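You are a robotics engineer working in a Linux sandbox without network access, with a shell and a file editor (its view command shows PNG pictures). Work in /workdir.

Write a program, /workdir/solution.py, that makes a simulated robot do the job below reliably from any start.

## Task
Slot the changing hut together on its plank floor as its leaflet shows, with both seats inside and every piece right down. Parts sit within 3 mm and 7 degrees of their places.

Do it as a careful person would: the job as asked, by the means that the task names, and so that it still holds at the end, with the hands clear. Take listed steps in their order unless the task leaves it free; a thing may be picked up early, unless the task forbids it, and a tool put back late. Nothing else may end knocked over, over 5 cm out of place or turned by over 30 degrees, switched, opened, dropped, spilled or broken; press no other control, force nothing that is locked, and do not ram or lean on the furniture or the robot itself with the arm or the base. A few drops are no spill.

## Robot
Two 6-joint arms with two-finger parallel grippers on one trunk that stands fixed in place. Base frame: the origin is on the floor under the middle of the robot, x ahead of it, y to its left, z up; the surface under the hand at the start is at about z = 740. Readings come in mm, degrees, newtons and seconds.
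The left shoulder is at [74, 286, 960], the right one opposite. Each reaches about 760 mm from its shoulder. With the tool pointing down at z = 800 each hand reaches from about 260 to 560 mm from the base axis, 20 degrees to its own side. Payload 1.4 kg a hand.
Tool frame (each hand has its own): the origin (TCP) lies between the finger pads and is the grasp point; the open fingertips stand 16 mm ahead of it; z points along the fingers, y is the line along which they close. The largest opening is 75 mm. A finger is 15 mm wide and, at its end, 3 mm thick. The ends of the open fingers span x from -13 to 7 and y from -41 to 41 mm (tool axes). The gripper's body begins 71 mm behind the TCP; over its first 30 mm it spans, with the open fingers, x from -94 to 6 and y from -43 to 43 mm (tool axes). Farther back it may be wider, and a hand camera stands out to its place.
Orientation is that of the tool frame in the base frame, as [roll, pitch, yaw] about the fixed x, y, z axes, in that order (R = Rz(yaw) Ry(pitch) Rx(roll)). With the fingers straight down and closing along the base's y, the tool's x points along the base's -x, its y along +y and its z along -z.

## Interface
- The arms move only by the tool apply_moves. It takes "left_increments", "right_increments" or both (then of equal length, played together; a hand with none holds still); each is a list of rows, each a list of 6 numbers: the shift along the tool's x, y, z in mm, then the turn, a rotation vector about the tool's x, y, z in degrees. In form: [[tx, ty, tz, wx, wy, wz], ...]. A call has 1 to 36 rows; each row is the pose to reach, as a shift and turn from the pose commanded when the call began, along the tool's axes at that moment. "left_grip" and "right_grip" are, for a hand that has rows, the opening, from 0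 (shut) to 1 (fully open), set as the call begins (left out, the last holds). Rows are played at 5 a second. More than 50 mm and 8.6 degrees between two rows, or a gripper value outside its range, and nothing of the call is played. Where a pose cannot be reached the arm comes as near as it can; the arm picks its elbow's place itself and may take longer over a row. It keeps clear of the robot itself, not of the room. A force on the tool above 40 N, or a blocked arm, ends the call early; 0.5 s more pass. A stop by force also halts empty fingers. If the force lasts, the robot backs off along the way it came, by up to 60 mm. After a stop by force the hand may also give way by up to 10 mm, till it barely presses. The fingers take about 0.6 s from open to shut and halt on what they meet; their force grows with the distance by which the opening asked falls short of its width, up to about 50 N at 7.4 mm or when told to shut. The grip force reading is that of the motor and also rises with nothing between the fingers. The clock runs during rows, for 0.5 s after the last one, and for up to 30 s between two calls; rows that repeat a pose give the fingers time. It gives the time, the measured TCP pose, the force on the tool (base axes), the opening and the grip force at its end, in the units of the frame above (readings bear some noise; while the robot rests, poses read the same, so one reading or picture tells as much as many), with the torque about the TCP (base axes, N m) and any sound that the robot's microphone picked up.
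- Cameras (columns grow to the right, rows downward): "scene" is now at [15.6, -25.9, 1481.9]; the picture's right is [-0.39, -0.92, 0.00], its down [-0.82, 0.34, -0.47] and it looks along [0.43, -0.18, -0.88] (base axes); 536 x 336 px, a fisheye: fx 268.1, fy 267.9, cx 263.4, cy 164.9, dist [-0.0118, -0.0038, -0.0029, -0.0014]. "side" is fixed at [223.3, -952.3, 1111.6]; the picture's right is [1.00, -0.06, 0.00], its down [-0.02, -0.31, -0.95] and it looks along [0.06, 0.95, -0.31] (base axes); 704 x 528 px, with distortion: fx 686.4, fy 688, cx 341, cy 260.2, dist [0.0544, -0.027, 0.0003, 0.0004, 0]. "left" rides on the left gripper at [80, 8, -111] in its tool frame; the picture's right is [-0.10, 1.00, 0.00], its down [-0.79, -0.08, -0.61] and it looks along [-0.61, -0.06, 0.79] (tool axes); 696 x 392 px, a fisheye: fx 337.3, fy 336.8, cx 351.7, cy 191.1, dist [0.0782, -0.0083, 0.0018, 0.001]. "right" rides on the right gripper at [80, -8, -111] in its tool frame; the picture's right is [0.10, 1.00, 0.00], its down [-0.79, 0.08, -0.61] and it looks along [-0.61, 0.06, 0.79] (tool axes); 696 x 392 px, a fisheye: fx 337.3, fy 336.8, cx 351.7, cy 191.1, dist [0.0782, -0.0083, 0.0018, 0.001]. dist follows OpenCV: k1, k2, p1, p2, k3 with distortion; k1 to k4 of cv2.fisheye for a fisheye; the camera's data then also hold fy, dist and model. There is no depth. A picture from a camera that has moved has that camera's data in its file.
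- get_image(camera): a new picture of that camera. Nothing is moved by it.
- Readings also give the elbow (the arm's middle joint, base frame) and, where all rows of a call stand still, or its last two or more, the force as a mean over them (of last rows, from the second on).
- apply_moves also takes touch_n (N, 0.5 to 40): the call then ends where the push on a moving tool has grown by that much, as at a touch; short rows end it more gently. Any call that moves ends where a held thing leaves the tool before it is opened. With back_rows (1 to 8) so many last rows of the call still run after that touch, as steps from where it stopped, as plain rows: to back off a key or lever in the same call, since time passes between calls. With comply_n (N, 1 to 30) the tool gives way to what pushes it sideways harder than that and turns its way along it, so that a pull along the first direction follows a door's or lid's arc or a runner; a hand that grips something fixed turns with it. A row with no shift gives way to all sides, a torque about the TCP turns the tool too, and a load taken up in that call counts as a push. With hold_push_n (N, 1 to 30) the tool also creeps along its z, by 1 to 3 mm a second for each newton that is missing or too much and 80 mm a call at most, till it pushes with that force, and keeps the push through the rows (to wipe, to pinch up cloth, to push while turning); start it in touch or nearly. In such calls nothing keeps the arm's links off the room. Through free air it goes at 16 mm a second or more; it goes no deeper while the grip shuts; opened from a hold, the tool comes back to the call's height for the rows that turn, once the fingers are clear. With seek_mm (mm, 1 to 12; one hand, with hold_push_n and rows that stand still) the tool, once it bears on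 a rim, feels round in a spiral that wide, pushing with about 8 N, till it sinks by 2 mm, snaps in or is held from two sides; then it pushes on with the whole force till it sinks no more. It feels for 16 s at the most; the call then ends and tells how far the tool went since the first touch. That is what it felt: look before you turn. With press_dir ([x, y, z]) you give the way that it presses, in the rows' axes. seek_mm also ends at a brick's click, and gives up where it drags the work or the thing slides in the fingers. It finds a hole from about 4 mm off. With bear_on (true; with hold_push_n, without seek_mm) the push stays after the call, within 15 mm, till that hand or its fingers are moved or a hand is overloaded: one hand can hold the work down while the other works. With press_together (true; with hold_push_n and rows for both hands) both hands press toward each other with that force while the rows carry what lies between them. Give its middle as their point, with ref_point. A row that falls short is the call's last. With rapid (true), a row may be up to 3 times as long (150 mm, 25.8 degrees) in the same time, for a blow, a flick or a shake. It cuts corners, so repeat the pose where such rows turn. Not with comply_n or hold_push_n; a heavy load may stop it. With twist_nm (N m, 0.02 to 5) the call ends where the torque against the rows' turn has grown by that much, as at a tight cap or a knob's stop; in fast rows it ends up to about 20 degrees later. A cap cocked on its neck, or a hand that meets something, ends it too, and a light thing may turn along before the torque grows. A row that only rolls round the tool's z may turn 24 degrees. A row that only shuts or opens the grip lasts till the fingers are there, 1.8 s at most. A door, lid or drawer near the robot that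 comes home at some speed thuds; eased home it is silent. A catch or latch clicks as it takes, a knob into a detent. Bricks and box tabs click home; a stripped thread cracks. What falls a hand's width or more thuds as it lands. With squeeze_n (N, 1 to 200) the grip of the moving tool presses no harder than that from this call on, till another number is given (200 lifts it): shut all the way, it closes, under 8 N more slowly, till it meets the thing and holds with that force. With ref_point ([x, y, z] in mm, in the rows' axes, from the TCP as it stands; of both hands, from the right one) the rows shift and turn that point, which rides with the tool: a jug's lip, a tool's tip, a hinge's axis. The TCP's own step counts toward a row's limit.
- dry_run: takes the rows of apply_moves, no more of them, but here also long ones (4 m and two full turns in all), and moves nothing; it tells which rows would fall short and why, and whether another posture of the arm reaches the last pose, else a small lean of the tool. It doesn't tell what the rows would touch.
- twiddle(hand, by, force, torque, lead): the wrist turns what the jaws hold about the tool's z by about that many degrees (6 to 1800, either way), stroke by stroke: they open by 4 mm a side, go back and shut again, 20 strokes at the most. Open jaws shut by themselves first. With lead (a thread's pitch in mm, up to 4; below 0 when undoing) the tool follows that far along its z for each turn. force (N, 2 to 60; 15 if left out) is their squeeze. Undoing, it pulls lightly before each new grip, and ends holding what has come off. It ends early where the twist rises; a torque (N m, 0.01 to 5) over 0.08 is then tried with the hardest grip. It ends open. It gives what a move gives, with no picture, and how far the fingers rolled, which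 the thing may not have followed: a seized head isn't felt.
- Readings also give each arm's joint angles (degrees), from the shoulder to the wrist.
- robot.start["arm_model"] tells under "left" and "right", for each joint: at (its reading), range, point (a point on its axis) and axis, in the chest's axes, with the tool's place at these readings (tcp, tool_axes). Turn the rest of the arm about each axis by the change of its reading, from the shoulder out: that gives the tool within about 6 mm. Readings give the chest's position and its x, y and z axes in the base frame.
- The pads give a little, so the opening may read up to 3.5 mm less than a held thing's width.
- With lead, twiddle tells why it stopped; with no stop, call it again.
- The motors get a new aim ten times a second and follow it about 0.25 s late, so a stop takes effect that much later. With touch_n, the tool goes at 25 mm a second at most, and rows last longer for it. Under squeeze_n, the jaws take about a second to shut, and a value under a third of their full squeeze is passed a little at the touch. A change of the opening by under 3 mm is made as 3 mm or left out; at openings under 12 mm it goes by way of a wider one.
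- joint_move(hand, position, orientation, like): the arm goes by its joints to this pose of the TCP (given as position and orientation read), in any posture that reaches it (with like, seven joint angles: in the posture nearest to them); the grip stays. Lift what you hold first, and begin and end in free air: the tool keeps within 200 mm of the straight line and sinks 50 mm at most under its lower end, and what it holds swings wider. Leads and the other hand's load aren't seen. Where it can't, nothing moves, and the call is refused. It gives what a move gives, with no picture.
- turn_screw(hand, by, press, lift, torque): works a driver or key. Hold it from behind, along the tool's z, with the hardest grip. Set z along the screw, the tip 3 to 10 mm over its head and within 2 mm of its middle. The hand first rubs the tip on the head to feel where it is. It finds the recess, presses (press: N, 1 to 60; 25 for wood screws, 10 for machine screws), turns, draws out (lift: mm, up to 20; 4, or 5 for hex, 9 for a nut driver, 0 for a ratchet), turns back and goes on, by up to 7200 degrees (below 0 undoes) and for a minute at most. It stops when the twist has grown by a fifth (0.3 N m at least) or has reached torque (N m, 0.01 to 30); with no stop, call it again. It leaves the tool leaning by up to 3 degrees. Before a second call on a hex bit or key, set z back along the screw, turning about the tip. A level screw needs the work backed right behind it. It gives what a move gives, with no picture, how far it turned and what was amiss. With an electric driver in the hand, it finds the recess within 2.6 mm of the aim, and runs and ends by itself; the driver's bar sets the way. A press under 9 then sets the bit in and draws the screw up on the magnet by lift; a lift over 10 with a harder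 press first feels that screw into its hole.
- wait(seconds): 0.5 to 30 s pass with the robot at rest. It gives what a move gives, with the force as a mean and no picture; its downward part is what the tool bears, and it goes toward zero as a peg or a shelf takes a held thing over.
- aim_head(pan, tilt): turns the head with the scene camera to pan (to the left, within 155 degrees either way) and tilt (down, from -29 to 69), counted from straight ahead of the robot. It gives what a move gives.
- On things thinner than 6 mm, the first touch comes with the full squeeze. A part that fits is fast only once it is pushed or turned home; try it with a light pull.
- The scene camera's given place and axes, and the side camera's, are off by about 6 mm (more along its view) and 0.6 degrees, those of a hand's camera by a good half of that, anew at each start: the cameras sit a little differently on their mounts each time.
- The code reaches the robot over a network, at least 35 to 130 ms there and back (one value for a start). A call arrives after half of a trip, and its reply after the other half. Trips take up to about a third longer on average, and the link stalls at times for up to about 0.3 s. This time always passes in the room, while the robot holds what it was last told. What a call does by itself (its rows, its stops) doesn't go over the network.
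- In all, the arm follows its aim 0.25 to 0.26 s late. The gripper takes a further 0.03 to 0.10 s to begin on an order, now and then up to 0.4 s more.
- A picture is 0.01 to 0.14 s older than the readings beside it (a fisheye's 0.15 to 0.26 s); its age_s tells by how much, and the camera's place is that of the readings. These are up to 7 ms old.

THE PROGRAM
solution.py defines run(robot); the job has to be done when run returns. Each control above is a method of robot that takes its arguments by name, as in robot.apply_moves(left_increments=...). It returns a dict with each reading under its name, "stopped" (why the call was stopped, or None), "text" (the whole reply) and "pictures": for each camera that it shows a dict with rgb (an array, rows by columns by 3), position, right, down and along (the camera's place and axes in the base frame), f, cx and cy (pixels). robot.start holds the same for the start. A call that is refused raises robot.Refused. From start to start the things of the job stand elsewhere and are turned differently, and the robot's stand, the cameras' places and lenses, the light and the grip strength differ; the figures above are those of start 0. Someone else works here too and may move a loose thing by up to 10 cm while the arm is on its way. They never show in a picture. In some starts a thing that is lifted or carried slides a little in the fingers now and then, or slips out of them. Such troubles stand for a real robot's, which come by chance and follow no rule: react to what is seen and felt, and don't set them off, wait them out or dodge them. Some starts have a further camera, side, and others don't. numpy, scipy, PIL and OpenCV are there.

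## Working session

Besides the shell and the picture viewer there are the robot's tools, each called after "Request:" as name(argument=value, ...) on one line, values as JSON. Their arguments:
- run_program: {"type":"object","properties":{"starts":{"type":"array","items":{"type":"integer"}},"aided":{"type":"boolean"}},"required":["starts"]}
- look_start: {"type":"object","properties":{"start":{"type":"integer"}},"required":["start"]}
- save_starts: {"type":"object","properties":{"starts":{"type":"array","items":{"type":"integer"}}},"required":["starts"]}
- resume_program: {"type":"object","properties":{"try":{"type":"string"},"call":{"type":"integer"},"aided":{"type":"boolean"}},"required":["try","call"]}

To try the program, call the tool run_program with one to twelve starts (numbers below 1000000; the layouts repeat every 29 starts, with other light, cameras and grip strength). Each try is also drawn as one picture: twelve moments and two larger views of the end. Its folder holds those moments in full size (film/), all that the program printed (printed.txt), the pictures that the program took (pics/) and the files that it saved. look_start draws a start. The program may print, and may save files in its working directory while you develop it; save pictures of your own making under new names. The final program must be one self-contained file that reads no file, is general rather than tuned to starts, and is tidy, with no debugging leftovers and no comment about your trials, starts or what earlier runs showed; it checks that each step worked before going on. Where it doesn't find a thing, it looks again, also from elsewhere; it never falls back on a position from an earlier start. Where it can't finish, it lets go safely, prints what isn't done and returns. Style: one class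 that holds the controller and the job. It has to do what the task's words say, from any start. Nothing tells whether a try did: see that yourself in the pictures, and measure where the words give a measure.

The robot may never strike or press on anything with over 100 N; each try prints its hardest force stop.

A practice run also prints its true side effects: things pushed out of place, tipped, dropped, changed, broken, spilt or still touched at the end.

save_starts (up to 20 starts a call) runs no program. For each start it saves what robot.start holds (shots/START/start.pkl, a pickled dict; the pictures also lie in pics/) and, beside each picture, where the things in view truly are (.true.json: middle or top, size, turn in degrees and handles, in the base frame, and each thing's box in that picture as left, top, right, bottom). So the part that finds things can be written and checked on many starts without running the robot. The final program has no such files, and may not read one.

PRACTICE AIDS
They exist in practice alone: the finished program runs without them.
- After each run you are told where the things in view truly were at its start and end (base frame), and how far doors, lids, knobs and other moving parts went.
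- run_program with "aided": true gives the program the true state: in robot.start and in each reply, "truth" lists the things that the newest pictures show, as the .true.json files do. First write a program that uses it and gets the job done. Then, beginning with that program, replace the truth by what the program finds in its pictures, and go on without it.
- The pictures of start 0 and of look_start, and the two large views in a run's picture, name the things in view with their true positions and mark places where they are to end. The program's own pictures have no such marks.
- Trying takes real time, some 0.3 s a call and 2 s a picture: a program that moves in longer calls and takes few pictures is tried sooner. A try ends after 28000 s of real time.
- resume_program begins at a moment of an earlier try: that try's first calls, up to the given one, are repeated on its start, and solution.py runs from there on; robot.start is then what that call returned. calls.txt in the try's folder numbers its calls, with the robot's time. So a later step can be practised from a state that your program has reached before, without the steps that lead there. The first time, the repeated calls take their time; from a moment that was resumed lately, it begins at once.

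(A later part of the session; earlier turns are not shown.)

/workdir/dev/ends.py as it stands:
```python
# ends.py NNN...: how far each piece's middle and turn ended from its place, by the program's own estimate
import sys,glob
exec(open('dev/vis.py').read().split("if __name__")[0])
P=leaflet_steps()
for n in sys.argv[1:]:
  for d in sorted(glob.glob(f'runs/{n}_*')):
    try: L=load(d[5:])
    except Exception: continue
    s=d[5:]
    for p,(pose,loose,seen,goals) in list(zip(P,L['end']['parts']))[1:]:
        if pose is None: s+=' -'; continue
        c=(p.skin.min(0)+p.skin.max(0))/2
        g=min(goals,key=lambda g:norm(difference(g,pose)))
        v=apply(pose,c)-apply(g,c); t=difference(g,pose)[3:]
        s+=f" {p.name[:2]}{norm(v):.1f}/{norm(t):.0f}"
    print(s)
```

```bash
cd /workdir; python dev/ends.py 030; grep -n -E 'PLAN.*flag' runs/030_start117/trace.txt | cut -c1-200; awk '/PLAN.*flag/{f=1} f' runs/030_start117/trace.txt | cut -c1-260 | head -120
```

```text
030_start104 se0.6/2 se1.0/2 ga1.0/1 ga0.5/0 ga5.2/6 pl0.8/1 do1.2/0 pu0.9/2 pi0.8/2 fe0.6/2 fe0.3/1 ro1.0/0 fl1.6/4
030_start110 se0.8/1 se0.8/2 ga0.4/0 ga1.1/1 ga0.7/1 pl0.8/1 do1.5/1 pu0.1/1 pi0.2/0 fe1.1/1 fe0.7/2 ro1.4/0 fl1.9/4
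030_start113 se1.2/1 se1.3/2 ga5.2/6 ga3.9/6 ga0.9/1 pl1.7/1 do0.7/0 pu0.8/1 pi1.0/2 fe0.2/2 fe0.2/1 ro1.4/0 fl1.5/4
030_start117 se0.4/2 se0.8/1 ga0.7/0 ga0.8/0 ga5.5/6 pl0.4/1 do1.0/0 pu0.5/1 pi1.0/2 fe0.3/2 fe0.4/1 ro1.6/0 fl335.2/90
030_start62 se0.4/2 se1.0/1 ga5.3/6 ga3.0/4 ga5.2/6 pl0.3/1 do0.4/0 pu0.3/1 pi0.3/1 fe0.8/4 fe0.3/1 ro1.9/0 fl1.5/4
030_start66 se0.5/2 se0.7/2 ga0.4/0 ga2.6/3 ga1.2/1 pl1.4/1 do0.6/0 pu0.5/1 pi1.7/4 fe0.9/1 fe0.4/1 ro1.8/0 fl0.5/3
030_start94 se1.2/2 se1.4/3 ga0.5/0 ga4.9/6 ga3.3/3 pl1.0/1 do1.0/0 pu0.5/1 pi1.9/5 fe0.9/1 fe0.7/0 ro0.8/0 fl2.3/4
030_start96 se1.1/0 se0.9/2 ga1.4/3 ga0.5/1 ga0.9/0 pl0.6/0 do0.3/0 pu0.2/2 pi0.9/2 fe0.7/1 fe0.4/0 ro1.1/0 fl2.0/4
030_start97 se0.7/2 se0.7/1 ga2.1/2 ga0.4/0 ga1.0/0 pl1.1/1 do1.0/0 pu1.0/2 pi0.4/0 fe0.5/1 fe0.6/1 ro1.9/0 fl1.1/5
030_start98 se0.5/2 se0.4/3 ga0.6/0 ga0.7/0 ga0.5/0 pl1.2/1 do0.4/0 pu0.9/1 pi0.4/1 fe0.6/1 fe0.9/0 ro1.9/0 fl0.6/3
359:[ 1210|2578] PLAN c444 flag left final=False cost 0.0 w6 from [-55.0 292.7  24.9] y-90 p29 r0 to [-55.0 288.7  25.0] y90 p27 r0 (6.9s)
503:[ 1603|3430] PLAN c658 flag left final=False cost 0.0 w6 from [-54.8 293.1  25.0] y87 p19 r2 to [-53.7 290.0  25.0] y0 p23 r0 (6.2s)
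[ 1210|2578] PLAN c444 flag left final=False cost 0.0 w6 from [-55.0 292.7  24.9] y-90 p29 r0 to [-55.0 288.7  25.0] y90 p27 r0 (6.9s)
[ 1210|2578]     opening 42.0
[ 1218|2583]   route right -> [-191.7 -379.4  280.2] y-36 p27 r1 top 280 (0.2s)
[ 1224|2588]   route left -> [-55.0 321.7  77.4] y-90 p29 r0 top 274 (0.3s)
[ 1230|2593]   look#390 c448 l 0.90/659,0.99/93,R0.67/12 [-1.1  0.3  0.5  0.1 -0.1  0.1] | 0.93/55 moved [ 0.1 -0.1 -0.1 -0.1  0.1  0.1] togoal [  -0.1    0.1   -0.1    9.6    0.1 -179.6]
[ 1234|2595]     glide c449 e102 off [-0.8  0.9 -0.5] F [-3.0  1.0 -1.1]
[ 1236|2597]     glide c450 e103 off [-1.7  1.4  0.1] F [-1.6  1.0 -0.8]
[ 1238|2598]     glide c451 e101 off [-1.8  0.2 -2.4] F [ 0.7 -0.5 -0.6]
[ 1241|2601]     glide c452 e102 off [-0.0  0.8  0.6] F [ 1.0  0.4 -0.1]
[ 1245|2606]   shut c453 gap 5.6
[ 1246|2608]   shut c454 gap 5.0
[ 1249|2612]     glide c456 e100 off [-1.1  0.2 -2.5] F [ 0.3  0.2 -1.0] togoal [  -1.2   -0.4   25.4    9.5   -0.6 -179.6]
[ 1249|2612]   route left -> [-55.0 289.6  56.0] y90 p27 r-0 top 89 (0.4s)
[ 1259|2628]   vantage [-177.7   48.5  129.2] y5 p40 r0 (3.8s)
[ 1269|2645]   look#403 c462 r 0.85/641,0.97/220,R0.23/147 [-0.4  1.3  2.9  0.3 -0.6  0.4] l 0.83/442,0.00/0,R0.00/0 [ 1.2 -0.3 -0.3 -0.2 -0.1 -0.4] | 0.87/67 inhand [ 2.0  0.7 -4.6  1.6 -1.5  0.4] togoal [ 3.3 -2.2 31.5  0.4  1.2 -0.7]
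[ 1274|2650]     glide c463 e92 off [ 1.6 -0.3  0.5] F [-1.8  0.5  0.4] togoal [-0.7  1.8 28.5  0.3  0.1 -0.3]
[ 1277|2656]     glide c464 e94 off [-0.5  0.2  7.5] F [-4.1  1.2  3.7] togoal [-0.8 -0.4 12.5  0.2  0.2 -0.3]
[ 1277|2660]   look#406 c466 r 0.85/632,0.97/211,R0.28/144 [-1.0 -0.5  0.1 -0.1  0.2 -0.0] l 0.81/463,0.00/0,R0.00/0 [ 0.6  0.5 -1.2  0.1  0.1  0.2] | 0.89/63 inhand [ 0.1 -0.0 -0.0  0.1  0.0  0.1] togoal [ 0.4 -0.8 13.4  0.2  0.1 -0.6]
[ 1282|2668]     glide c468 e92 off [-0.7  0.1 -3.3] F [ 2.1 -1.1 -0.4] togoal [-0.2 -1.8 24.7 -0.3  0.3 -0.7]
[ 1283|2669]     glide c469 e92 off [-2.6  0.4 -2.6] F [ 1.0 -1.0 -1.1] togoal [-1.5 -3.0 25.4 -0.6  0.4 -0.2]
[ 1283|2674]   look#410 c471 r 0.86/635,0.96/216,R0.27/146 [-0.7 -0.5  0.0 -0.1  0.1 -0.0] l 0.82/466,0.00/0,R0.00/0 [ 1.1 -0.2  0.4  0.1 -0.2  0.0] | 0.84/67 inhand [-0.7  0.0 -3.5  0.1 -0.9  0.2] togoal [-0.6 -2.7 27.9 -0.6  1.4 -0.5]
[ 1287|2679]     glide c472 e93 off [-2.7  0.5 -3.7] F [ 0.1 -0.5 -1.3] togoal [-2.1 -2.5 24.2 -0.5  0.3 -0.0]
[ 1290|2686]     glide c473 e94 off [ 0.3 -0.3  9.5] F [-1.5  1.6  3.6] togoal [-0.8  0.9 14.5  0.2  0.1 -0.2]
[ 1290|2692]   look#413 c475 r 0.87/637,0.97/218,R0.30/147 [-0.2 -0.3 -0.2 -0.0  0.1 -0.0] l 0.80/483,0.00/0,R0.00/0 [-1.2  0.2 -0.8 -0.1  0.1  0.0] | 0.89/62 inhand [-0.0 -0.0  0.0 -0.0 -0.0  0.2] togoal [-1.5  0.6 15.7  0.0  0.0 -0.3]
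[ 1295|2703]     glide c477 e93 off [-1.7  0.2 -2.5] F [ 3.7 -1.3 -1.2] togoal [-2.2 -1.5 25.5 -0.5  0.3 -0.5]
[ 1297|2705]     glide c478 e93 off [-2.9  0.7 -2.6] F [-1.0  0.9 -0.1] togoal [-1.6 -3.3 25.4 -0.8  0.1 -0.1]
[ 1297|2710]   look#417 c480 r 0.86/640,0.97/212,R0.30/148 [-0.3 -0.2  0.1 -0.0  0.1 -0.0] l 0.80/468,0.00/0,R0.00/0 [ 0.1 -0.6  1.4  0.1 -0.1 -0.2] | 0.77/71 inhand [ 0.2  0.0 -1.6 -0.0 -1.0  0.1] togoal [-2.0 -2.7 25.3 -0.7  1.3 -0.0]
[ 1301|2715]     glide c481 e94 off [-0.9 -0.1 -3.1] F [ 3.7 -0.9 -0.3] togoal [-1.0 -1.5 24.9 -0.3  0.2 -0.2]
[ 1304|2722]     glide c482 e95 off [ 0.6 -0.4  9.9] F [-2.9  1.2  4.2] togoal [-0.3  0.3 14.9  0.2  0.1 -0.3]
[ 1304|2732]   look#420 c484 r 0.86/642,0.97/222,R0.30/147 [-0.1 -0.2 -0.1 -0.0  0.0 -0.0] l 0.82/483,0.00/0,R0.00/0 [ 0.1  0.9 -1.3 -0.1  0.0  0.2] | 0.86/64 inhand [-0.0  0.0 -0.0 -0.1  0.0  0.0] togoal [ 0.3 -0.8 16.1 -0.0  0.1 -0.4]
[ 1309|2743]     glide c486 e94 off [-1.3  1.0 -2.4] F [ 0.7 -0.3  0.4] togoal [-1.1 -2.3 25.6 -0.4  0.3 -0.5]
[ 1310|2745]     glide c487 e93 off [-1.1  0.2 -0.7] F [ 0.9 -0.8  0.6] togoal [-1.4 -1.3 27.3 -0.3  0.3 -0.1]
[ 1310|2749]   look#424 c489 r 0.86/640,0.95/217,R0.30/148 [-0.1 -0.1 -0.1 -0.0  0.0 -0.0] l 0.81/474,0.00/0,R0.00/0 [ 0.9 -0.3  0.8  0.1 -0.1  0.0] | 0.82/62 inhand [-0.1 -0.0 -0.2  0.1 -2.1 -0.1] togoal [-2.1 -0.9 26.2 -0.2  2.5 -0.2]
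[ 1315|2754]     glide c490 e94 off [-1.3 -0.3 -3.1] F [ 4.2 -2.1 -0.4] togoal [-0.3 -1.1 24.9 -0.3  0.2 -0.2]
[ 1318|2761]     glide c491 e95 off [-0.2 -0.1  9.3] F [-4.9  0.8  4.0] togoal [-0.1  0.1 14.3  0.2  0.2 -0.3]
[ 1318|2765]   look#427 c493 r 0.86/638,0.97/214,R0.29/146 [-0.1 -0.0 -0.0 -0.0  0.0  0.0] l 0.82/493,0.00/0,R0.00/0 [-0.5  0.3 -0.8 -0.1  0.1  0.0] | 0.83/65 inhand [ 0.1 -0.0  0.0  0.0  0.0 -0.0] togoal [-0.1 -0.2 15.1  0.2  0.0 -0.3]
[ 1322|2776]     glide c495 e95 off [-1.7 -0.5 -3.3] F [ 2.4 -0.8 -0.9] togoal [ 0.2 -2.1 24.7 -0.2 -0.1 -0.3]
[ 1324|2778]     glide c496 e94 off [-0.7 -0.6 -0.2] F [ 0.8 -0.6  0.1] togoal [-0.3 -0.9 27.8 -0.3 -0.0 -0.2]
[ 1324|2783]   look#431 c498 r 0.86/642,0.97/212,R0.30/149 [-0.1 -0.1  0.1 -0.0  0.0  0.0] l 0.82/459,0.00/0,R0.00/0 [ 0.7  0.0  0.6  0.0 -0.1 -0.1] | 0.74/72 inhand [ 0.8  0.1 -2.8  0.0 -2.3 -0.1] togoal [ 0.6 -1.0 29.1 -0.3  2.4 -0.2]
[ 1328|2788]     glide c499 e95 off [-1.9  0.4 -3.4] F [ 0.0  0.0 -1.6] togoal [-2.3 -1.0 24.5 -0.4  0.2 -0.1]
[ 1331|2794]     glide c500 e96 off [-0.4 -0.1 10.5] F [-0.5 -0.8  4.7] togoal [-1.5  0.6 15.4  0.0  0.2 -0.2]
[ 1331|2799]   look#434 c502 r 0.85/638,0.97/208,R0.26/151 [ 0.1 -0.0 -0.2  0.0 -0.0  0.0] l 0.80/500,0.00/0,R0.00/0 [-1.1  0.4 -0.5 -0.1  0.0  0.1] | 0.70/73 inhand [-0.0  0.0  0.0 -0.1 -0.0  0.1] togoal [-2.4  0.1 16.3 -0.1  0.2 -0.3]
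[ 1336|2811]     glide c504 e96 off [-2.9  0.4 -2.7] F [-1.5 -0.6 -1.0] togoal [-3.2 -3.1 25.2 -0.7  0.3 -0.4]
[ 1338|2813]     glide c505 e96 off [-2.0  1.5 -2.6] F [ 4.4 -1.8  0.1] togoal [-2.5 -2.2 25.3 -0.5  0.2 -0.1]
[ 1338|2817]   look#438 c507 r 0.86/641,0.97/217,R0.29/148 [-0.2 -0.1  0.1 -0.0  0.0  0.0] l 0.82/475,0.00/0,R0.00/0 [ 0.0 -0.5  1.0  0.0 -0.1 -0.2] | 0.70/81 inhand [ 0.4 -0.2  0.1 -0.2 -3.3  0.1] togoal [-4.1 -1.7 23.8 -0.8  3.6 -0.1]
[ 1342|2822]     glide c508 e97 off [-2.4  0.4 -3.6] F [ 0.3 -1.3 -0.3] togoal [-0.7 -3.3 24.4 -0.5  0.3 -0.0]
[ 1345|2828]     glide c509 e98 off [ 1.0 -1.4  3.2] F [ 0.0 -1.2  1.3] togoal [ 1.9  0.5  8.3  0.2 -0.2  0.1]
[ 1345|2832]   look#441 c511 r 0.86/641,0.97/217,R0.29/150 [-0.0 -0.0  0.1  0.0  0.0 -0.0] l 0.76/508,0.00/0,R0.00/0 [ 0.9  0.3 -0.8  0.0  0.1  0.2] | 0.52/77 inhand [-0.1 -0.4 -0.0  0.6 -0.0  0.2] togoal [ 2.9  0.9  8.9  0.8 -0.3 -0.4]
[ 1350|2846]     glide c513 e97 off [-2.0 -0.1 -2.3] F [-1.1 -0.2 -1.7] togoal [ 2.3 -1.3 25.7  0.4 -0.2 -0.4]
[ 1352|2848]     glide c514 e96 off [-0.9 -0.1  0.9] F [-1.3  0.2 -0.4] togoal [-0.9 -1.0 28.9 -0.2 -0.1 -0.0]
[ 1352|2855]   look#445 c516 r 0.86/643,0.97/227,R0.28/148 [-0.0 -0.1 -0.1  0.0  0.0 -0.0] l 0.87/519,0.00/0,R0.00/0 [ 0.0 -0.5  0.1  0.1 -0.0 -0.0] | 0.57/96 inhand [ 1.0  0.4 -0.4 -0.5 -2.4  0.1] togoal [-1.0 -1.1 28.7 -0.6  2.3 -0.0]
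[ 1356|2859]     glide c517 e97 off [-1.0 -0.2 -3.6] F [ 1.9 -0.2 -1.5] togoal [-1.6 -1.1 24.3 -0.4  0.3  0.1]
[ 1359|2865]     glide c518 e98 off [-0.1 -0.3 10.3] F [-0.6 -0.8  6.0] togoal [-1.2 -0.0 15.2 -0.0  0.3  0.0]
[ 1359|2869]   look#448 c520 r 0.87/639,0.97/218,R0.28/146 [ 0.1 -0.1 -0.1 -0.0 -0.0 -0.1] l 0.83/473,0.00/0,R0.00/0 [-0.4  0.6 -0.7 -0.1 -0.0 -0.0] | 0.55/94 inhand [ 0.0 -0.2  0.0  0.3 -0.0  0.2] togoal [-1.4 -0.4 16.0  0.1  0.3 -0.2]
[ 1363|2881]     glide c522 e98 off [-2.8  0.4 -3.2] F [-2.4  0.1 -1.7] togoal [-2.2 -3.6 24.8 -0.6  0.4 -0.2]
[ 1365|2883]     glide c523 e97 off [-1.6  0.0 -2.0] F [ 0.9 -0.8 -0.7] togoal [-1.0 -1.9 28.0 -0.6  0.0 -0.1]
[ 1370|2889] TROUBLE The flag: it does not slip in.
[ 1371|2890]   shut c525 gap 5.0
[ 1371|2894]   vantage [-186.8  115.4  165.3] y55 p40 r0 (4.0s)
[ 1382|2911]   look#456 c529 r 0.73/329,1.00/28,R0.52/149 [-1.3 -3.5  2.1 -0.3  0.1 -0.0] l 0.87/518,0.00/0,R0.00/0 [ 0.3 -0.3  1.0  0.1  0.0  0.0] | 0.60/95 inhand [ 0.7  0.3 -2.0 -0.1  0.4  0.0] togoal [ 0.2 -1.4 29.3 -0.5 -0.4 -0.1]
[ 1386|2916]     glide c530 e98 off [-2.1 -1.4 -1.6] F [-1.0  0.7  0.0] togoal [ 0.7 -2.3 26.5 -0.4 -0.3 -0.1]
[ 1389|2923]     glide c531 e99 off [ 0.0 -4.1  5.5] F [-3.7  0.2  2.7] togoal [ 4.3  0.1 10.9  0.2 -1.2 -0.1]
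[ 1389|2927]   look#459 c533 r 0.74/317,0.89/27,R0.50/145 [-0.1  0.2 -0.1  0.0 -0.0 -0.1] l 0.80/496,0.00/0,R0.00/0 [-0.5 -0.2 -0.5 -0.1  0.1 -0.1] | 0.40/96 inhand [ 0.0  0.0 -0.0  0.0  0.0  0.0] togoal [ 4.0  0.3 11.5  0.2 -1.3  0.0]
[ 1394|2940]     glide c535 e98 off [-1.1 -0.3 -1.5] F [0.7 0.0 0.1] togoal [ 3.8 -1.0 26.6 -0.1 -1.4 -0.0]
[ 1395|2941]     glide c536 e98 off [-1.7 -0.9 -1.0] F [ 0.7 -0.3 -0.9] togoal [-0.0 -1.9 27.0 -0.4 -0.2 -0.1]
[ 1395|2945]   look#463 c538 r 0.72/334,1.00/26,R0.51/148 [-0.2  0.0  0.4 -0.0  0.0 -0.0] l 0.86/524,0.00/0,R0.00/0 [-0.6  0.2  0.4 -0.0 -0.1 -0.0] | 0.54/96 inhand [-0.2  0.0  0.2 -0.0  1.3  0.0] togoal [-0.4 -2.2 26.9 -0.3 -1.5 -0.1]
[ 1399|2949]     glide c539 e97 off [ 0.4 -1.1  0.7] F [1.3 0.6 0.3] togoal [-2.2  0.1 28.7 -0.2 -0.3 -0.0]
[ 1402|2955]     glide c540 e98 off [-0.3 -0.7 11.9] F [-1.6 -0.3  6.2] togoal [-2.1 -0.4 16.9  0.1 -0.3 -0.0]
[ 1402|2959]   look#466 c542 r 0.73/329,1.00/30,R0.50/150 [-0.2 -0.0 -0.2 -0.1  0.0 -0.0] l 0.83/465,0.00/0,R0.00/0 [-0.7  0.0 -0.7 -0.1 -0.0 -0.1] | 0.58/92 inhand [ 0.0  0.0 -0.0 -0.0  0.0  0.0] togoal [-2.6 -0.5 17.7  0.0 -0.2  0.1]
[ 1407|2970]     glide c544 e98 off [-1.2  0.1 -3.9] F [ 1.7 -0.4 -0.7] togoal [-2.9 -1.9 24.0 -0.5 -0.2  0.1]
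[ 1408|2972]     glide c545 e97 off [-1.9  0.8 -1.8] F [-1.9  0.9  0.3] togoal [-1.6 -2.2 26.2 -0.7 -0.1 -0.1]
[ 1408|2976]   look#470 c547 r 0.73/337,1.00/27,R0.58/149 [ 0.0 -0.0  0.2  0.0  0.0 -0.0] l 0.79/534,0.00/0,R0.00/0 [ 0.2 -0.5  1.3  0.1 -0.1  0.0] | 0.56/101 inhand [ 0.5  0.1 -1.1  0.1 -0.7 -0.1] togoal [-1.4 -1.7 25.7 -0.5  0.6 -0.0]
[ 1412|2980]     glide c548 e98 off [-1.8 -0.2 -3.7] F [ 0.6  0.2 -1.2] togoal [-1.2 -2.2 24.3 -0.4 -0.0 -0.1]
[ 1415|2987]     glide c549 e98 off [-0.2 -0.3 12.5] F [ 0.1 -0.1  6.4] togoal [-0.8 -0.4 17.5 -0.0 -0.1 -0.1]
[ 1415|2991]   look#473 c551 r 0.72/331,1.00/26,R0.49/148 [-0.1  0.0 -0.1 -0.0  0.0  0.0] l 0.82/487,0.00/0,R0.00/0 [ 1.3  0.8 -1.6  0.0 -0.0  0.3] | 0.45/99 inhand [ 0.0 -0.0  0.0  0.0  0.0  0.0] togoal [ 0.8 -1.2 18.7 -0.1 -0.1 -0.4]
[ 1420|3002]     glide c553 e98 off [-3.0  0.3 -3.3] F [-0.6 -0.3 -0.2] togoal [ 0.2 -4.5 24.7 -0.6 -0.0 -0.5]
[ 1422|3004]     glide c554 e97 off [ 0.4 -0.7  0.1] F [4.1 0.0 0.7] togoal [-0.3  0.3 28.1 -0.1 -0.0 -0.2]
[ 1422|3008]   look#477 c556 r 0.71/336,1.00/28,R0.58/149 [-0.1  0.1  0.0  0.0 -0.0  0.0] l 0.86/525,0.00/0,R0.00/0 [-0.1 -0.1  1.0 -0.0  0.1 -0.1] | 0.58/90 inhand [-0.4  0.0  0.4  0.0  0.6  0.0] togoal [-0.8  0.4 27.0 -0.1 -0.8 -0.1]
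[ 1425|3012]     glide c557 e97 off [-1.7  0.2 -0.9] F [ 0.0  0.5 -0.7] togoal [-1.2 -1.2 27.1 -0.3 -0.2  0.1]
[ 1428|3018]     glide c558 e98 off [-0.6  0.2 12.3] F [-2.3  0.8  6.7] togoal [-1.0  0.1 17.4 -0.1 -0.2  0.1]
[ 1428|3022]   look#480 c560 r 0.71/334,1.00/26,R0.48/146 [ 0.0 -0.0 -0.1 -0.1  0.0  0.0] l 0.83/468,0.00/0,R0.00/0 [-1.3 -0.1 -0.8 -0.1 -0.0 -0.2] | 0.56/91 inhand [ 0.0 -0.0  0.0 -0.0  0.0  0.0] togoal [-2.1  0.2 18.4 -0.1 -0.2  0.3]
[ 1433|3034]     glide c562 e97 off [ 0.9 -0.4 -1.8] F [2.2 0.1 0.3] togoal [-2.0  1.0 26.1 -0.2 -0.3  0.2]
[ 1435|3037]     glide c563 e97 off [-0.5 -0.2 -2.9] F [ 1.7  0.6 -0.7] togoal [-0.7 -0.7 25.1 -0.3  0.0 -0.1]
[ 1435|3041]   look#484 c565 r 0.73/335,1.00/29,R0.53/146 [-0.2 -0.4  0.0 -0.1  0.0 -0.0] l 0.77/538,0.00/0,R0.00/0 [ 0.8 -0.5  0.9  0.1 -0.1  0.0] | 0.56/105 inhand [ 0.4 -0.0  0.2  0.0 -0.9  0.0] togoal [-0.4 -0.2 23.5 -0.3  1.0 -0.2]
[ 1439|3045]     glide c566 e97 off [-1.1 -0.1 -2.3] F [-2.3  0.1 -0.7] togoal [-1.0 -0.3 25.7 -0.4  0.1 -0.2]
[ 1442|3052]     glide c567 e98 off [ 0.2 -1.1 11.2] F [-1.6 -0.8  4.4] togoal [ 0.4  1.2 16.3  0.2 -0.2 -0.3]
[ 1442|3056]   look#487 c569 r 0.73/324,1.00/28,R0.49/148 [ 0.2  0.4  0.0  0.1 -0.0 -0.0] l 0.83/482,0.00/0,R0.00/0 [ 0.2  0.7 -1.0 -0.0  0.1  0.2] | 0.53/97 inhand [-0.0 -0.1  0.0  0.2 -0.0 -0.0] togoal [ 0.9  0.7 17.2  0.3 -0.3 -0.6]
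[ 1446|3068]     glide c571 e97 off [-1.2 -0.7 -2.3] F [ 1.8 -0.5 -1.0] togoal [ 1.3 -0.8 25.8 -0.3 -0.4 -0.6]
[ 1448|3070]     glide c572 e97 off [-1.6 -0.5 -2.3] F [-0.4 -0.2 -0.5] togoal [-0.3 -1.9 25.7 -0.6 -0.2 -0.2]
[ 1448|3073]   look#491 c574 r 0.72/333,1.00/26,R0.49/146 [-0.2 -0.2 -0.1 -0.0  0.0  0.0] l 0.84/532,0.00/0,R0.00/0 [ 1.3 -0.3  0.7  0.0  0.0 -0.1] | 0.51/105 inhand [ 0.0  0.1  0.0 -0.1 -1.1 -0.1] togoal [ 0.4 -1.7 24.6 -0.6  0.8 -0.1]
[ 1452|3077]     glide c575 e98 off [-2.0 -0.1 -4.3] F [ 0.1 -0.2 -1.2] togoal [-1.7 -3.3 23.6 -0.7  0.2 -0.2]
[ 1455|3083]     glide c576 e99 off [-0.9 -0.2 11.2] F [-6.3  1.5  5.2] togoal [-1.2 -1.8 16.2  0.2  0.1 -0.2]
[ 1455|3088]   look#494 c578 r 0.72/327,0.96/27,R0.50/147 [ 0.1  0.1 -0.0 -0.0 -0.0 -0.0] l 0.82/467,0.00/0,R0.00/0 [-1.1  0.1 -1.0  0.0 -0.1  0.0] | 0.48/100 inhand [0.0 0.0 0.0 0.0 0.0 0.0] togoal [-2.2 -1.9 17.3  0.2  0.2 -0.2]
[ 1459|3097]     glide c580 e98 off [-1.3 -0.2 -2.2] F [ 1.1 -0.5 -0.6] togoal [-2.3 -3.4 25.7 -0.2  0.2 -0.2]
[ 1461|3099]     glide c581 e97 off [-0.8  0.7  1.1] F [-1.4  0.4 -0.2] togoal [-1.8 -1.0 29.0 -0.2  0.2 -0.1]
[ 1461|3103]   look#498 c583 r 0.72/338,1.00/30,R0.52/145 [-0.0 -0.1  0.1 -0.0  0.0 -0.1] l 0.87/520,0.00/0,R0.00/0 [-0.4 -0.3  1.1  0.0  0.0 -0.1] | 0.52/106 inhand [-0.3  0.1  0.1  0.1  0.2 -0.2] togoal [-2.6 -0.7 28.0 -0.1 -0.1  0.2]
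[ 1464|3107]     glide c584 e97 off [-1.5  1.7  0.4] F [-3.8  1.5 -0.5] togoal [-1.6  0.1 28.4 -0.1 -0.0 -0.0]
[ 1468|3114]     glide c585 e97 off [-0.8  1.4 11.5] F [-3.0  0.4  5.7] togoal [-0.9  0.7 16.5 -0.3  0.0  0.0]
[ 1468|3118]   look#501 c587 r 0.74/326,1.00/26,R0.53/147 [ 0.1  0.1 -0.1  0.0 -0.0  0.0] l 0.79/526,0.00/0,R0.00/0 [-1.2  0.1 -0.6 -0.1 -0.0 -0.1] | 0.47/97 inhand [ 0.0  0.0 -0.0  0.0  0.0  0.0] togoal [-2.0  0.5 17.3 -0.4  0.0  0.1]
[ 1472|3130]     glide c589 e97 off [-1.8  0.5 -2.4] F [ 0.5  0.5 -1.4] togoal [-2.8 -1.5 25.5 -0.8  0.1  0.1]
[ 1474|3132]     glide c590 e98 off [-2.5  1.5 -3.8] F [-0.7  0.3 -1.3] togoal [-2.4 -2.6 26.1 -0.4  0.1  0.1]
[ 1479|3139] TROUBLE The flag: it does not slip in.
[ 1480|3140]   shut c592 gap 5.0
[ 1480|3140]   route left -> [-55.4 281.6  43.5] y-88 p16 r1 top 90 (0.2s)
[ 1490|3157]   vantage [-64.4  21.4 129.1] y30 p40 r-0 (5.1s)
[ 1500|3174]   look#511 c598 r 0.87/350,0.72/219,R0.57/310 [-0.2  0.4  0.2  0.1 -0.2  0.5] l 0.80/704,0.62/40,R0.00/0 [ 0.1 -0.1 -0.2  0.2  0.1 -0.2] | 0.42/76 inhand [ 0.0  0.0 -0.0  0.0  0.0  0.0] togoal [-0.2  3.6 28.6  0.8 -0.4  0.5]
[ 1500|3182]   look#512 c600 r 0.87/358,0.74/205,R0.59/312 [ 0.0 -0.0 -0.1  0.0 -0.0  0.0] l 0.79/679,0.64/39,R0.00/0 [-0.0  0.1 -0.1 -0.0 -0.0  0.0] | 0.50/74 inhand [ 0.0  0.0 -0.0  0.0  0.0  0.0] togoal [-0.2  3.5 28.7  0.8 -0.4  0.5]
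[ 1507|3187]     glide c601 e102 off [-0.4  1.3  0.2] F [-0.6  0.2  0.4] togoal [-0.6  0.4 28.3  0.1 -0.2 -0.1]
[ 1510|3195]     glide c602 e103 off [0.1 2.7 9.1] F [-2.3 -0.4  3.1] togoal [ 1.9 -0.3 14.3 -0.4 -0.5 -0.0]
[ 1510|3199]   look#515 c604 r 0.88/354,0.74/220,R0.55/320 [ 0.3  0.1  0.1  0.0 -0.0  0.1] l 0.86/709,0.68/25,R0.00/0 [-0.5  0.4 -1.1 -0.0  0.1  0.2] | 0.38/81 inhand [ 0.0  0.0 -0.0  0.0  0.0  0.0] togoal [ 1.7 -0.8 15.5 -0.4 -0.7 -0.2]
[ 1516|3215]     glide c606 e103 off [-2.4  1.5 -2.7] F [ 2.3 -0.8 -0.3] togoal [ 2.7  2.0 25.6  0.1 -1.0  0.1]
[ 1517|3216]     glide c607 e102 off [-1.8  1.6 -1.3] F [ 0.7 -0.4 -0.9] togoal [-0.1  1.9 26.8  0.4 -0.4  0.1]
[ 1517|3222]   look#519 c609 r 0.88/340,0.74/230,R0.56/319 [ 0.2 -0.3  0.1  0.0 -0.0  0.0] l 0.72/752,0.72/39,R0.00/0 [ 0.1 -0.4  1.0  0.0 -0.1 -0.0] | 0.52/77 inhand [-0.4  0.0  1.2 -0.3 -0.9 -0.6] togoal [-1.2  2.3 24.6  0.2  0.6  0.7]
[ 1522|3227]     glide c610 e101 off [-1.4  0.8 -0.3] F [ 1.1 -0.9 -0.4] togoal [-2.9  2.1 27.6  0.5  0.1  0.1]
[ 1525|3234]     glide c611 e103 off [-0.6  1.0 10.2] F [-3.3  0.5  5.8] togoal [-1.8  1.1 15.1  0.1  0.2  0.1]
[ 1525|3238]   look#522 c613 r 0.88/345,0.73/222,R0.59/323 [ 0.0  0.1 -0.1  0.0 -0.0 -0.0] l 0.83/670,0.62/32,R0.00/0 [ 0.1  0.4 -1.2 -0.0 -0.0 -0.1] | 0.51/78 inhand [-0.0  0.1  0.0  0.1  0.0 -0.7] togoal [-1.5  0.9 16.2  0.3  0.2  0.9]
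[ 1530|3252]     glide c615 e101 off [-1.3  0.1 -2.5] F [ 1.9 -1.1 -1.4] togoal [-2.0  2.5 25.4  0.9  0.1  1.0]
[ 1532|3254]     glide c616 e102 off [-2.1  0.4 -3.8] F [ 0.6  0.3 -1.5] togoal [-1.2  2.4 24.1  0.7 -0.2  0.1]
[ 1532|3261]   look#526 c618 r 0.80/341,0.69/206,R0.57/321 [-0.0  0.1  0.1  0.0 -0.0  0.0] l 0.74/745,0.65/48,R0.00/0 [ 0.8 -0.2  1.0  0.0 -0.1 -0.1] | 0.50/76 inhand [ 0.0  0.0 -0.0  0.0  0.0  0.0] togoal [-0.7  2.6 23.0  0.7 -0.1  0.2]
[ 1532|3272]   look#527 c620 r 0.88/353,0.72/199,R0.60/317 [-0.0  0.0 -0.0  0.0 -0.0  0.0] l 0.74/743,0.69/45,R0.00/0 [-0.1  0.0  0.0 -0.0 -0.0  0.0] | 0.40/50 inhand [ 0.0  0.0 -0.0  0.0  0.0  0.0] togoal [-0.8  2.6 23.0  0.7 -0.1  0.2]
```

```bash
cd /workdir; cat dev/ends.py; python dev/vis.py 030_start117 403r 403l 417r 417l 438r 438l -d
```

```text
# ends.py NNN...: how far each piece's middle and turn ended from its place, by the program's own estimate
import sys,glob
exec(open('dev/vis.py').read().split("if __name__")[0])
P=leaflet_steps()
for n in sys.argv[1:]:
  for d in sorted(glob.glob(f'runs/{n}_*')):
    try: L=load(d[5:])
    except Exception: continue
    s=d[5:]
    for p,(pose,loose,seen,goals) in list(zip(P,L['end']['parts']))[1:]:
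        if pose is None: s+=' -'; continue
        c=(p.skin.min(0)+p.skin.max(0))/2
        g=min(goals,key=lambda g:norm(difference(g,pose)))
        v=apply(pose,c)-apply(g,c); t=difference(g,pose)[3:]
        s+=f" {p.name[:2]}{norm(v):.1f}/{norm(t):.0f}"
    print(s)
```

View /tmp/v.png

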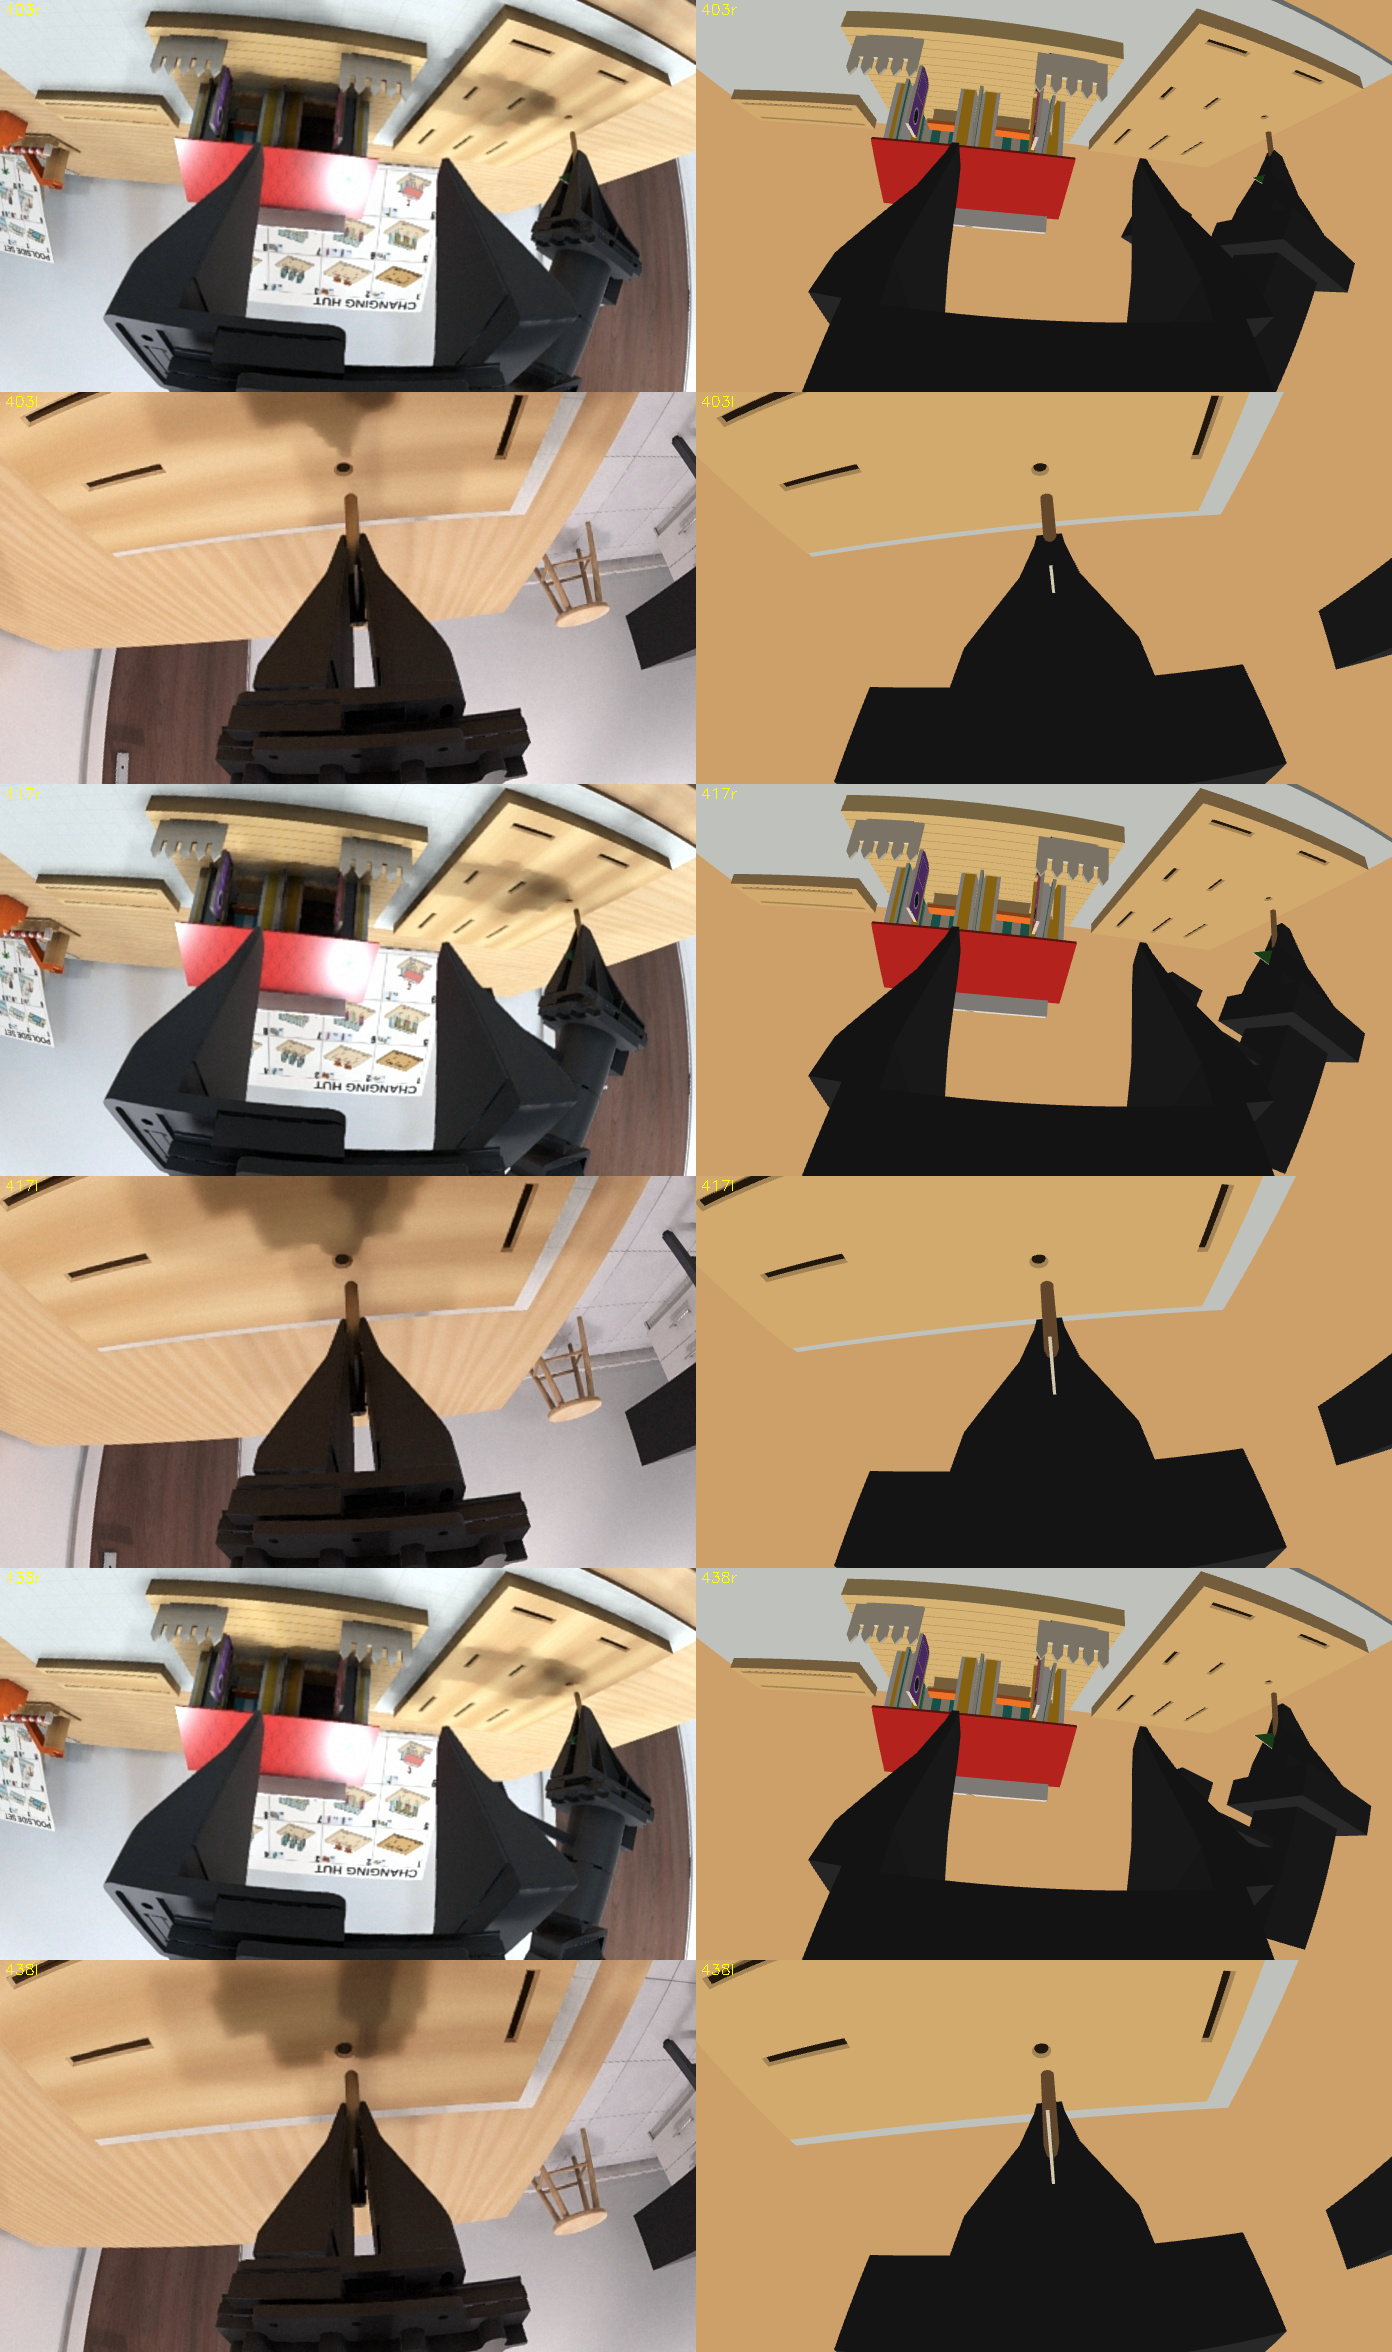

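```bash
cd /workdir; cat /tmp/drift.py; python /tmp/drift.py $(cd runs; ls -d 029_* 030_*) 2>&1 | cut -c1-250
```

```text
import sys
exec(open('/workdir/dev/vis.py').read().split("if __name__")[0])
for run in sys.argv[1:]:
    L=load(run); out=[]
    for i,e in enumerate(L['log']):
        if e['kind']=='look' and e['part']==[13] and any(a['part']==[13] for a in e['state']['arms']):
            b,e2=restore(L,i); p=b.parts[13]; arm=b.holder(p); h=arm.hold; z=difference(p.goals[0],p.pose)[2]
            if not b.over(p,p.goals[0]): continue
            b.look([b.arms[n=='right'] for n in e['arms']],p,e['spread'],e['improve'])
            d=six(inv(h)@arm.hold)
            out.append(f"{i} z{z:.0f} s{p.score:.2f}/{p.count} {d}")
            if len(out)>=6: break
    print(run); print("\n".join(out))
029_start61
396 z23 s1.00/64 [ 2.8  0.4  1.5  0.4  1.4 -0.1]
400 z-0 s1.00/32 [ 1.9 -0.1 -0.2 -0.0 -0.3  0.0]
403 z-0 s0.94/32 [ 0.1 -0.0 -0.0  0.0 -0.2  0.0]
406 z-0 s1.00/33 [-0.0  0.0 -0.0  0.0 -0.0 -0.0]
409 z-0 s1.00/31 [-0.1 -0.0 -0.1  0.0  0.1 -0.0]
412 z-0 s0.97/33 [ 0.9 -0.1 -0.3  0.0 -0.6  0.0]
029_start62
461 z28 s1.00/50 [ 2.4 -0.4  1.8 -1.7 -3.9  1.1]
465 z6 s0.92/39 [ 0.9 -0.2 -1.0 -0.2 -2.3  0.2]
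468 z1 s0.78/32 [-0.4 -0.1  0.7 -0.2  1.4  0.4]
471 z5 s0.71/28 [-0.3 -0.0  4.7 -0.1  1.6  0.2]
474 z8 s0.87/23 [0.2 0.0 4.8 0.1 1.7 0.1]
477 z12 s0.55/20 [ 0.7 -0.0  2.9 -0.0  0.5  0.1]
029_start64
394 z29 s0.97/35 [-3.5  0.3  4.9  0.1 -0.7 -0.0]
398 z6 s0.92/24 [-0.8  0.2  4.2  0.1  1.1 -0.0]
401 z5 s0.93/27 [-0.7 -0.0  3.8  0.1  0.7 -0.0]
404 z6 s0.87/23 [-0.5 -0.0  2.4  0.1  0.8  0.0]
407 z6 s0.80/25 [-0.4 -0.3  2.0  0.0  0.9  0.1]
410 z6 s0.83/24 [-1.0 -0.1  2.6  0.1  1.1  0.1]
029_start66
440 z30 s0.97/35 [ 0.1 -0.2  2.4 -0.1  0.6 -0.0]
444 z5 s1.00/19 [-1.7  0.2  0.8  0.1  0.7 -0.0]
447 z0 s0.85/13 [ 0.2 -0.1 -0.3 -0.0  0.0 -0.0]
450 z1 s0.73/11 [0.0 0.0 0.0 0.0 0.0 0.0]
453 z0 s1.00/10 [-0.0  0.0  0.0  0.0  0.0  0.0]
456 z0 s0.88/8 [-0.0  0.0  0.0  0.0  0.0  0.0]
029_start68
428 z28 s0.72/54 [-0.6  0.4 -0.6 -0.1  0.1  0.0]
432 z3 s0.87/31 [ 0.8  0.2  6.3  0.2 -0.6 -0.1]
435 z3 s0.81/26 [-0.4  0.0  3.9 -0.1  0.5  0.1]
438 z6 s0.85/27 [ 0.0 -0.1  3.8 -0.5  0.7  0.3]
441 z7 s0.83/24 [-0.3 -0.1  5.2 -0.3  0.2  0.1]
444 z8 s0.83/24 [ 0.3 -0.1  5.9 -0.3  0.1  0.2]
029_start70
377 z32 s0.86/93 [ 0.9 -0.2 -6.7 -0.1 -0.8 -0.0]
386 z3 s1.00/57 [ 0.7 -0.1  3.2 -0.1  0.3  0.0]
389 z-3 s1.00/41 [-0.0 -0.0  0.6 -0.0  0.6 -0.0]
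392 z-2 s1.00/41 [ 0.6 -0.1 -0.2 -0.0 -0.5 -0.0]
395 z-2 s1.00/41 [ 0.3 -0.0 -0.0 -0.1  0.3 -0.0]
398 z-2 s1.00/36 [ 0.1 -0.0 -0.1 -0.1 -0.2 -0.0]
029_start72
393 z30 s0.92/61 [-0.4  0.3  0.7  0.1 -0.5 -0.0]
397 z7 s1.00/40 [-0.4  0.1 -2.8  0.0 -2.7 -0.1]
400 z-2 s1.00/27 [ 0.9  0.0 -1.3  0.0 -2.3 -0.1]
423 z0 s0.92/25 [-1.1 -0.0  3.0 -0.0 -0.1  0.0]
426 z4 s0.96/23 [-0.9 -0.1  2.8 -0.0  0.4 -0.0]
429 z5 s1.00/19 [-2.4 -0.2  2.3 -0.0  0.6  0.0]
029_start75
348 z23 s1.00/28 [ 0.1 -0.1  1.9 -0.0 -0.7 -0.0]
352 z1 s0.80/10 [0.0 0.0 0.0 0.0 0.0 0.0]
355 z1 s0.90/10 [0.0 0.0 0.0 0.0 0.0 0.0]
358 z1 s0.90/10 [-0.0  0.0  0.0  0.0  0.0  0.0]
029_start78
386 z27 s1.00/50 [-1.7 -0.2 -0.2 -0.3  0.1  0.1]
390 z2 s1.00/28 [ 0.2  0.0  0.1 -0.1  0.8  0.1]
393 z0 s1.00/23 [-1.8 -0.1  0.1 -0.1  1.6  0.1]
396 z1 s1.00/23 [-1.1 -0.1 -0.8  0.0 -0.9 -0.0]
399 z3 s0.95/20 [-0.2 -0.0  3.0 -0.2  0.5  0.2]
029_start88
452 z31 s0.78/92 [ 0.2  0.5 -6.7  0.3 -1.1 -0.0]
514 z28 s1.00/65 [ 2.6  0.4  0.3  0.3 -6.0 -0.0]
518 z1 s1.00/32 [ 4.9 -0.3 -0.9 -0.1 -0.6 -0.0]
521 z2 s0.97/31 [-0.3  0.0 -0.1  0.0  0.0 -0.0]
030_start104
376 z27 s1.00/35 [-1.4  0.3  0.9  0.2  0.4  0.0]
380 z1 s1.00/12 [ 0.0 -0.0 -0.0  0.0  0.0  0.0]
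030_start110
414 z29 s0.97/31 [ 2.1 -0.2  2.7 -0.0  1.0  0.0]
418 z3 s1.00/16 [-0.1 -0.0 -0.0  0.0  0.0 -0.0]
421 z1 s0.90/10 [-0.0  0.0  0.0  0.0  0.0  0.0]
424 z1 s1.00/10 [-0.0  0.0  0.0  0.0  0.0  0.0]
426 z1 s1.00/10 [-0.0  0.0  0.0  0.0  0.0  0.0]
429 z1 s1.00/10 [-0.0  0.0  0.0  0.0  0.0  0.0]
030_start113
433 z28 s1.00/40 [ 0.9  0.1  1.5 -0.0  2.1 -0.0]
437 z8 s0.86/29 [-0.1  0.0  0.0 -0.0  0.0 -0.0]
442 z27 s0.97/37 [ 0.1  0.0 -0.0 -0.0 -0.5 -0.0]
446 z2 s0.95/20 [-0.1 -0.1 -0.0  0.0  0.0 -0.0]
449 z1 s1.00/13 [-0.0 -0.0 -0.0 -0.0  0.0 -0.0]
472 z-0 s1.00/25 [-0.9 -0.3  4.4  0.9  1.1 -0.8]
030_start117

030_start62
454 z26 s0.84/45 [-0.9 -0.3  1.3 -1.7 -1.3  1.0]
458 z12 s0.86/42 [ 0.0 -0.3  0.0 -0.4 -0.0  0.2]
463 z22 s0.90/42 [ 0.7  0.2  1.1  0.0 -3.6 -0.0]
467 z6 s0.89/27 [ 0.0 -0.2  0.0 -0.2 -0.0  0.2]
470 z1 s0.95/19 [-0.0 -0.2  0.0 -0.2 -0.0  0.1]
473 z1 s0.89/18 [ 0.0  0.0  0.0  0.0 -0.0  0.0]
030_start66
447 z29 s1.00/26 [ 1.2 -0.2  2.5 -0.0 -0.9  0.0]
451 z5 s0.94/17 [ 0.0  0.1  0.0  0.0 -0.0 -0.0]
454 z-0 s0.40/5 [-0.0  0.0  0.0  0.0  0.0  0.0]
030_start94
430 z29 s1.00/32 [ 0.1 -0.0  1.4  0.1 -0.9 -0.0]
434 z4 s1.00/14 [ 0.0 -0.1  0.1 -0.1 -0.0  0.0]
437 z1 s0.89/9 [ 0.0 -0.0  0.0  0.0  0.0  0.0]
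440 z1 s1.00/10 [ 0.0 -0.0  0.0  0.0  0.0  0.0]
443 z1 s1.00/10 [ 0.0 -0.0  0.0  0.0  0.0  0.0]
446 z1 s1.00/9 [ 0.0 -0.0  0.0  0.0  0.0  0.0]
030_start96
466 z26 s0.98/51 [-0.4 -0.1  1.5 -0.1  1.4  0.1]
470 z5 s0.94/33 [-0.0  0.0  0.0  0.2 -0.0 -0.1]
473 z0 s0.95/21 [-0.0 -0.1  0.0 -0.0  0.0  0.0]
030_start97
412 z26 s0.86/42 [-3.0  0.0  1.2  0.0  0.9 -0.0]
416 z2 s0.74/19 [ 0.0 -0.2  0.0 -0.1 -0.0 -0.0]
419 z1 s0.65/17 [ 0.0 -0.0  0.0 -0.0  0.0 -0.0]
030_start98
392 z29 s0.90/29 [ 0.4  0.0  2.5 -0.0  3.7  0.0]
396 z5 s0.94/18 [-0.0 -0.0  0.0  0.0 -0.0 -0.0]
399 z0 s0.90/10 [-0.0 -0.0  0.0  0.0  0.0  0.0]
402 z0 s1.00/11 [-0.0 -0.0  0.0  0.0  0.0  0.0]
404 z1 s1.00/12 [-0.0 -0.0  0.0  0.0  0.0  0.0]
```

```bash
cd /workdir; python dev/vis.py 030_start117 390l:260,60,440,161 403l:260,60,440,161  403r:520,100,640,200 406l:260,60,440,161 -d
```

```text
(no output)
```

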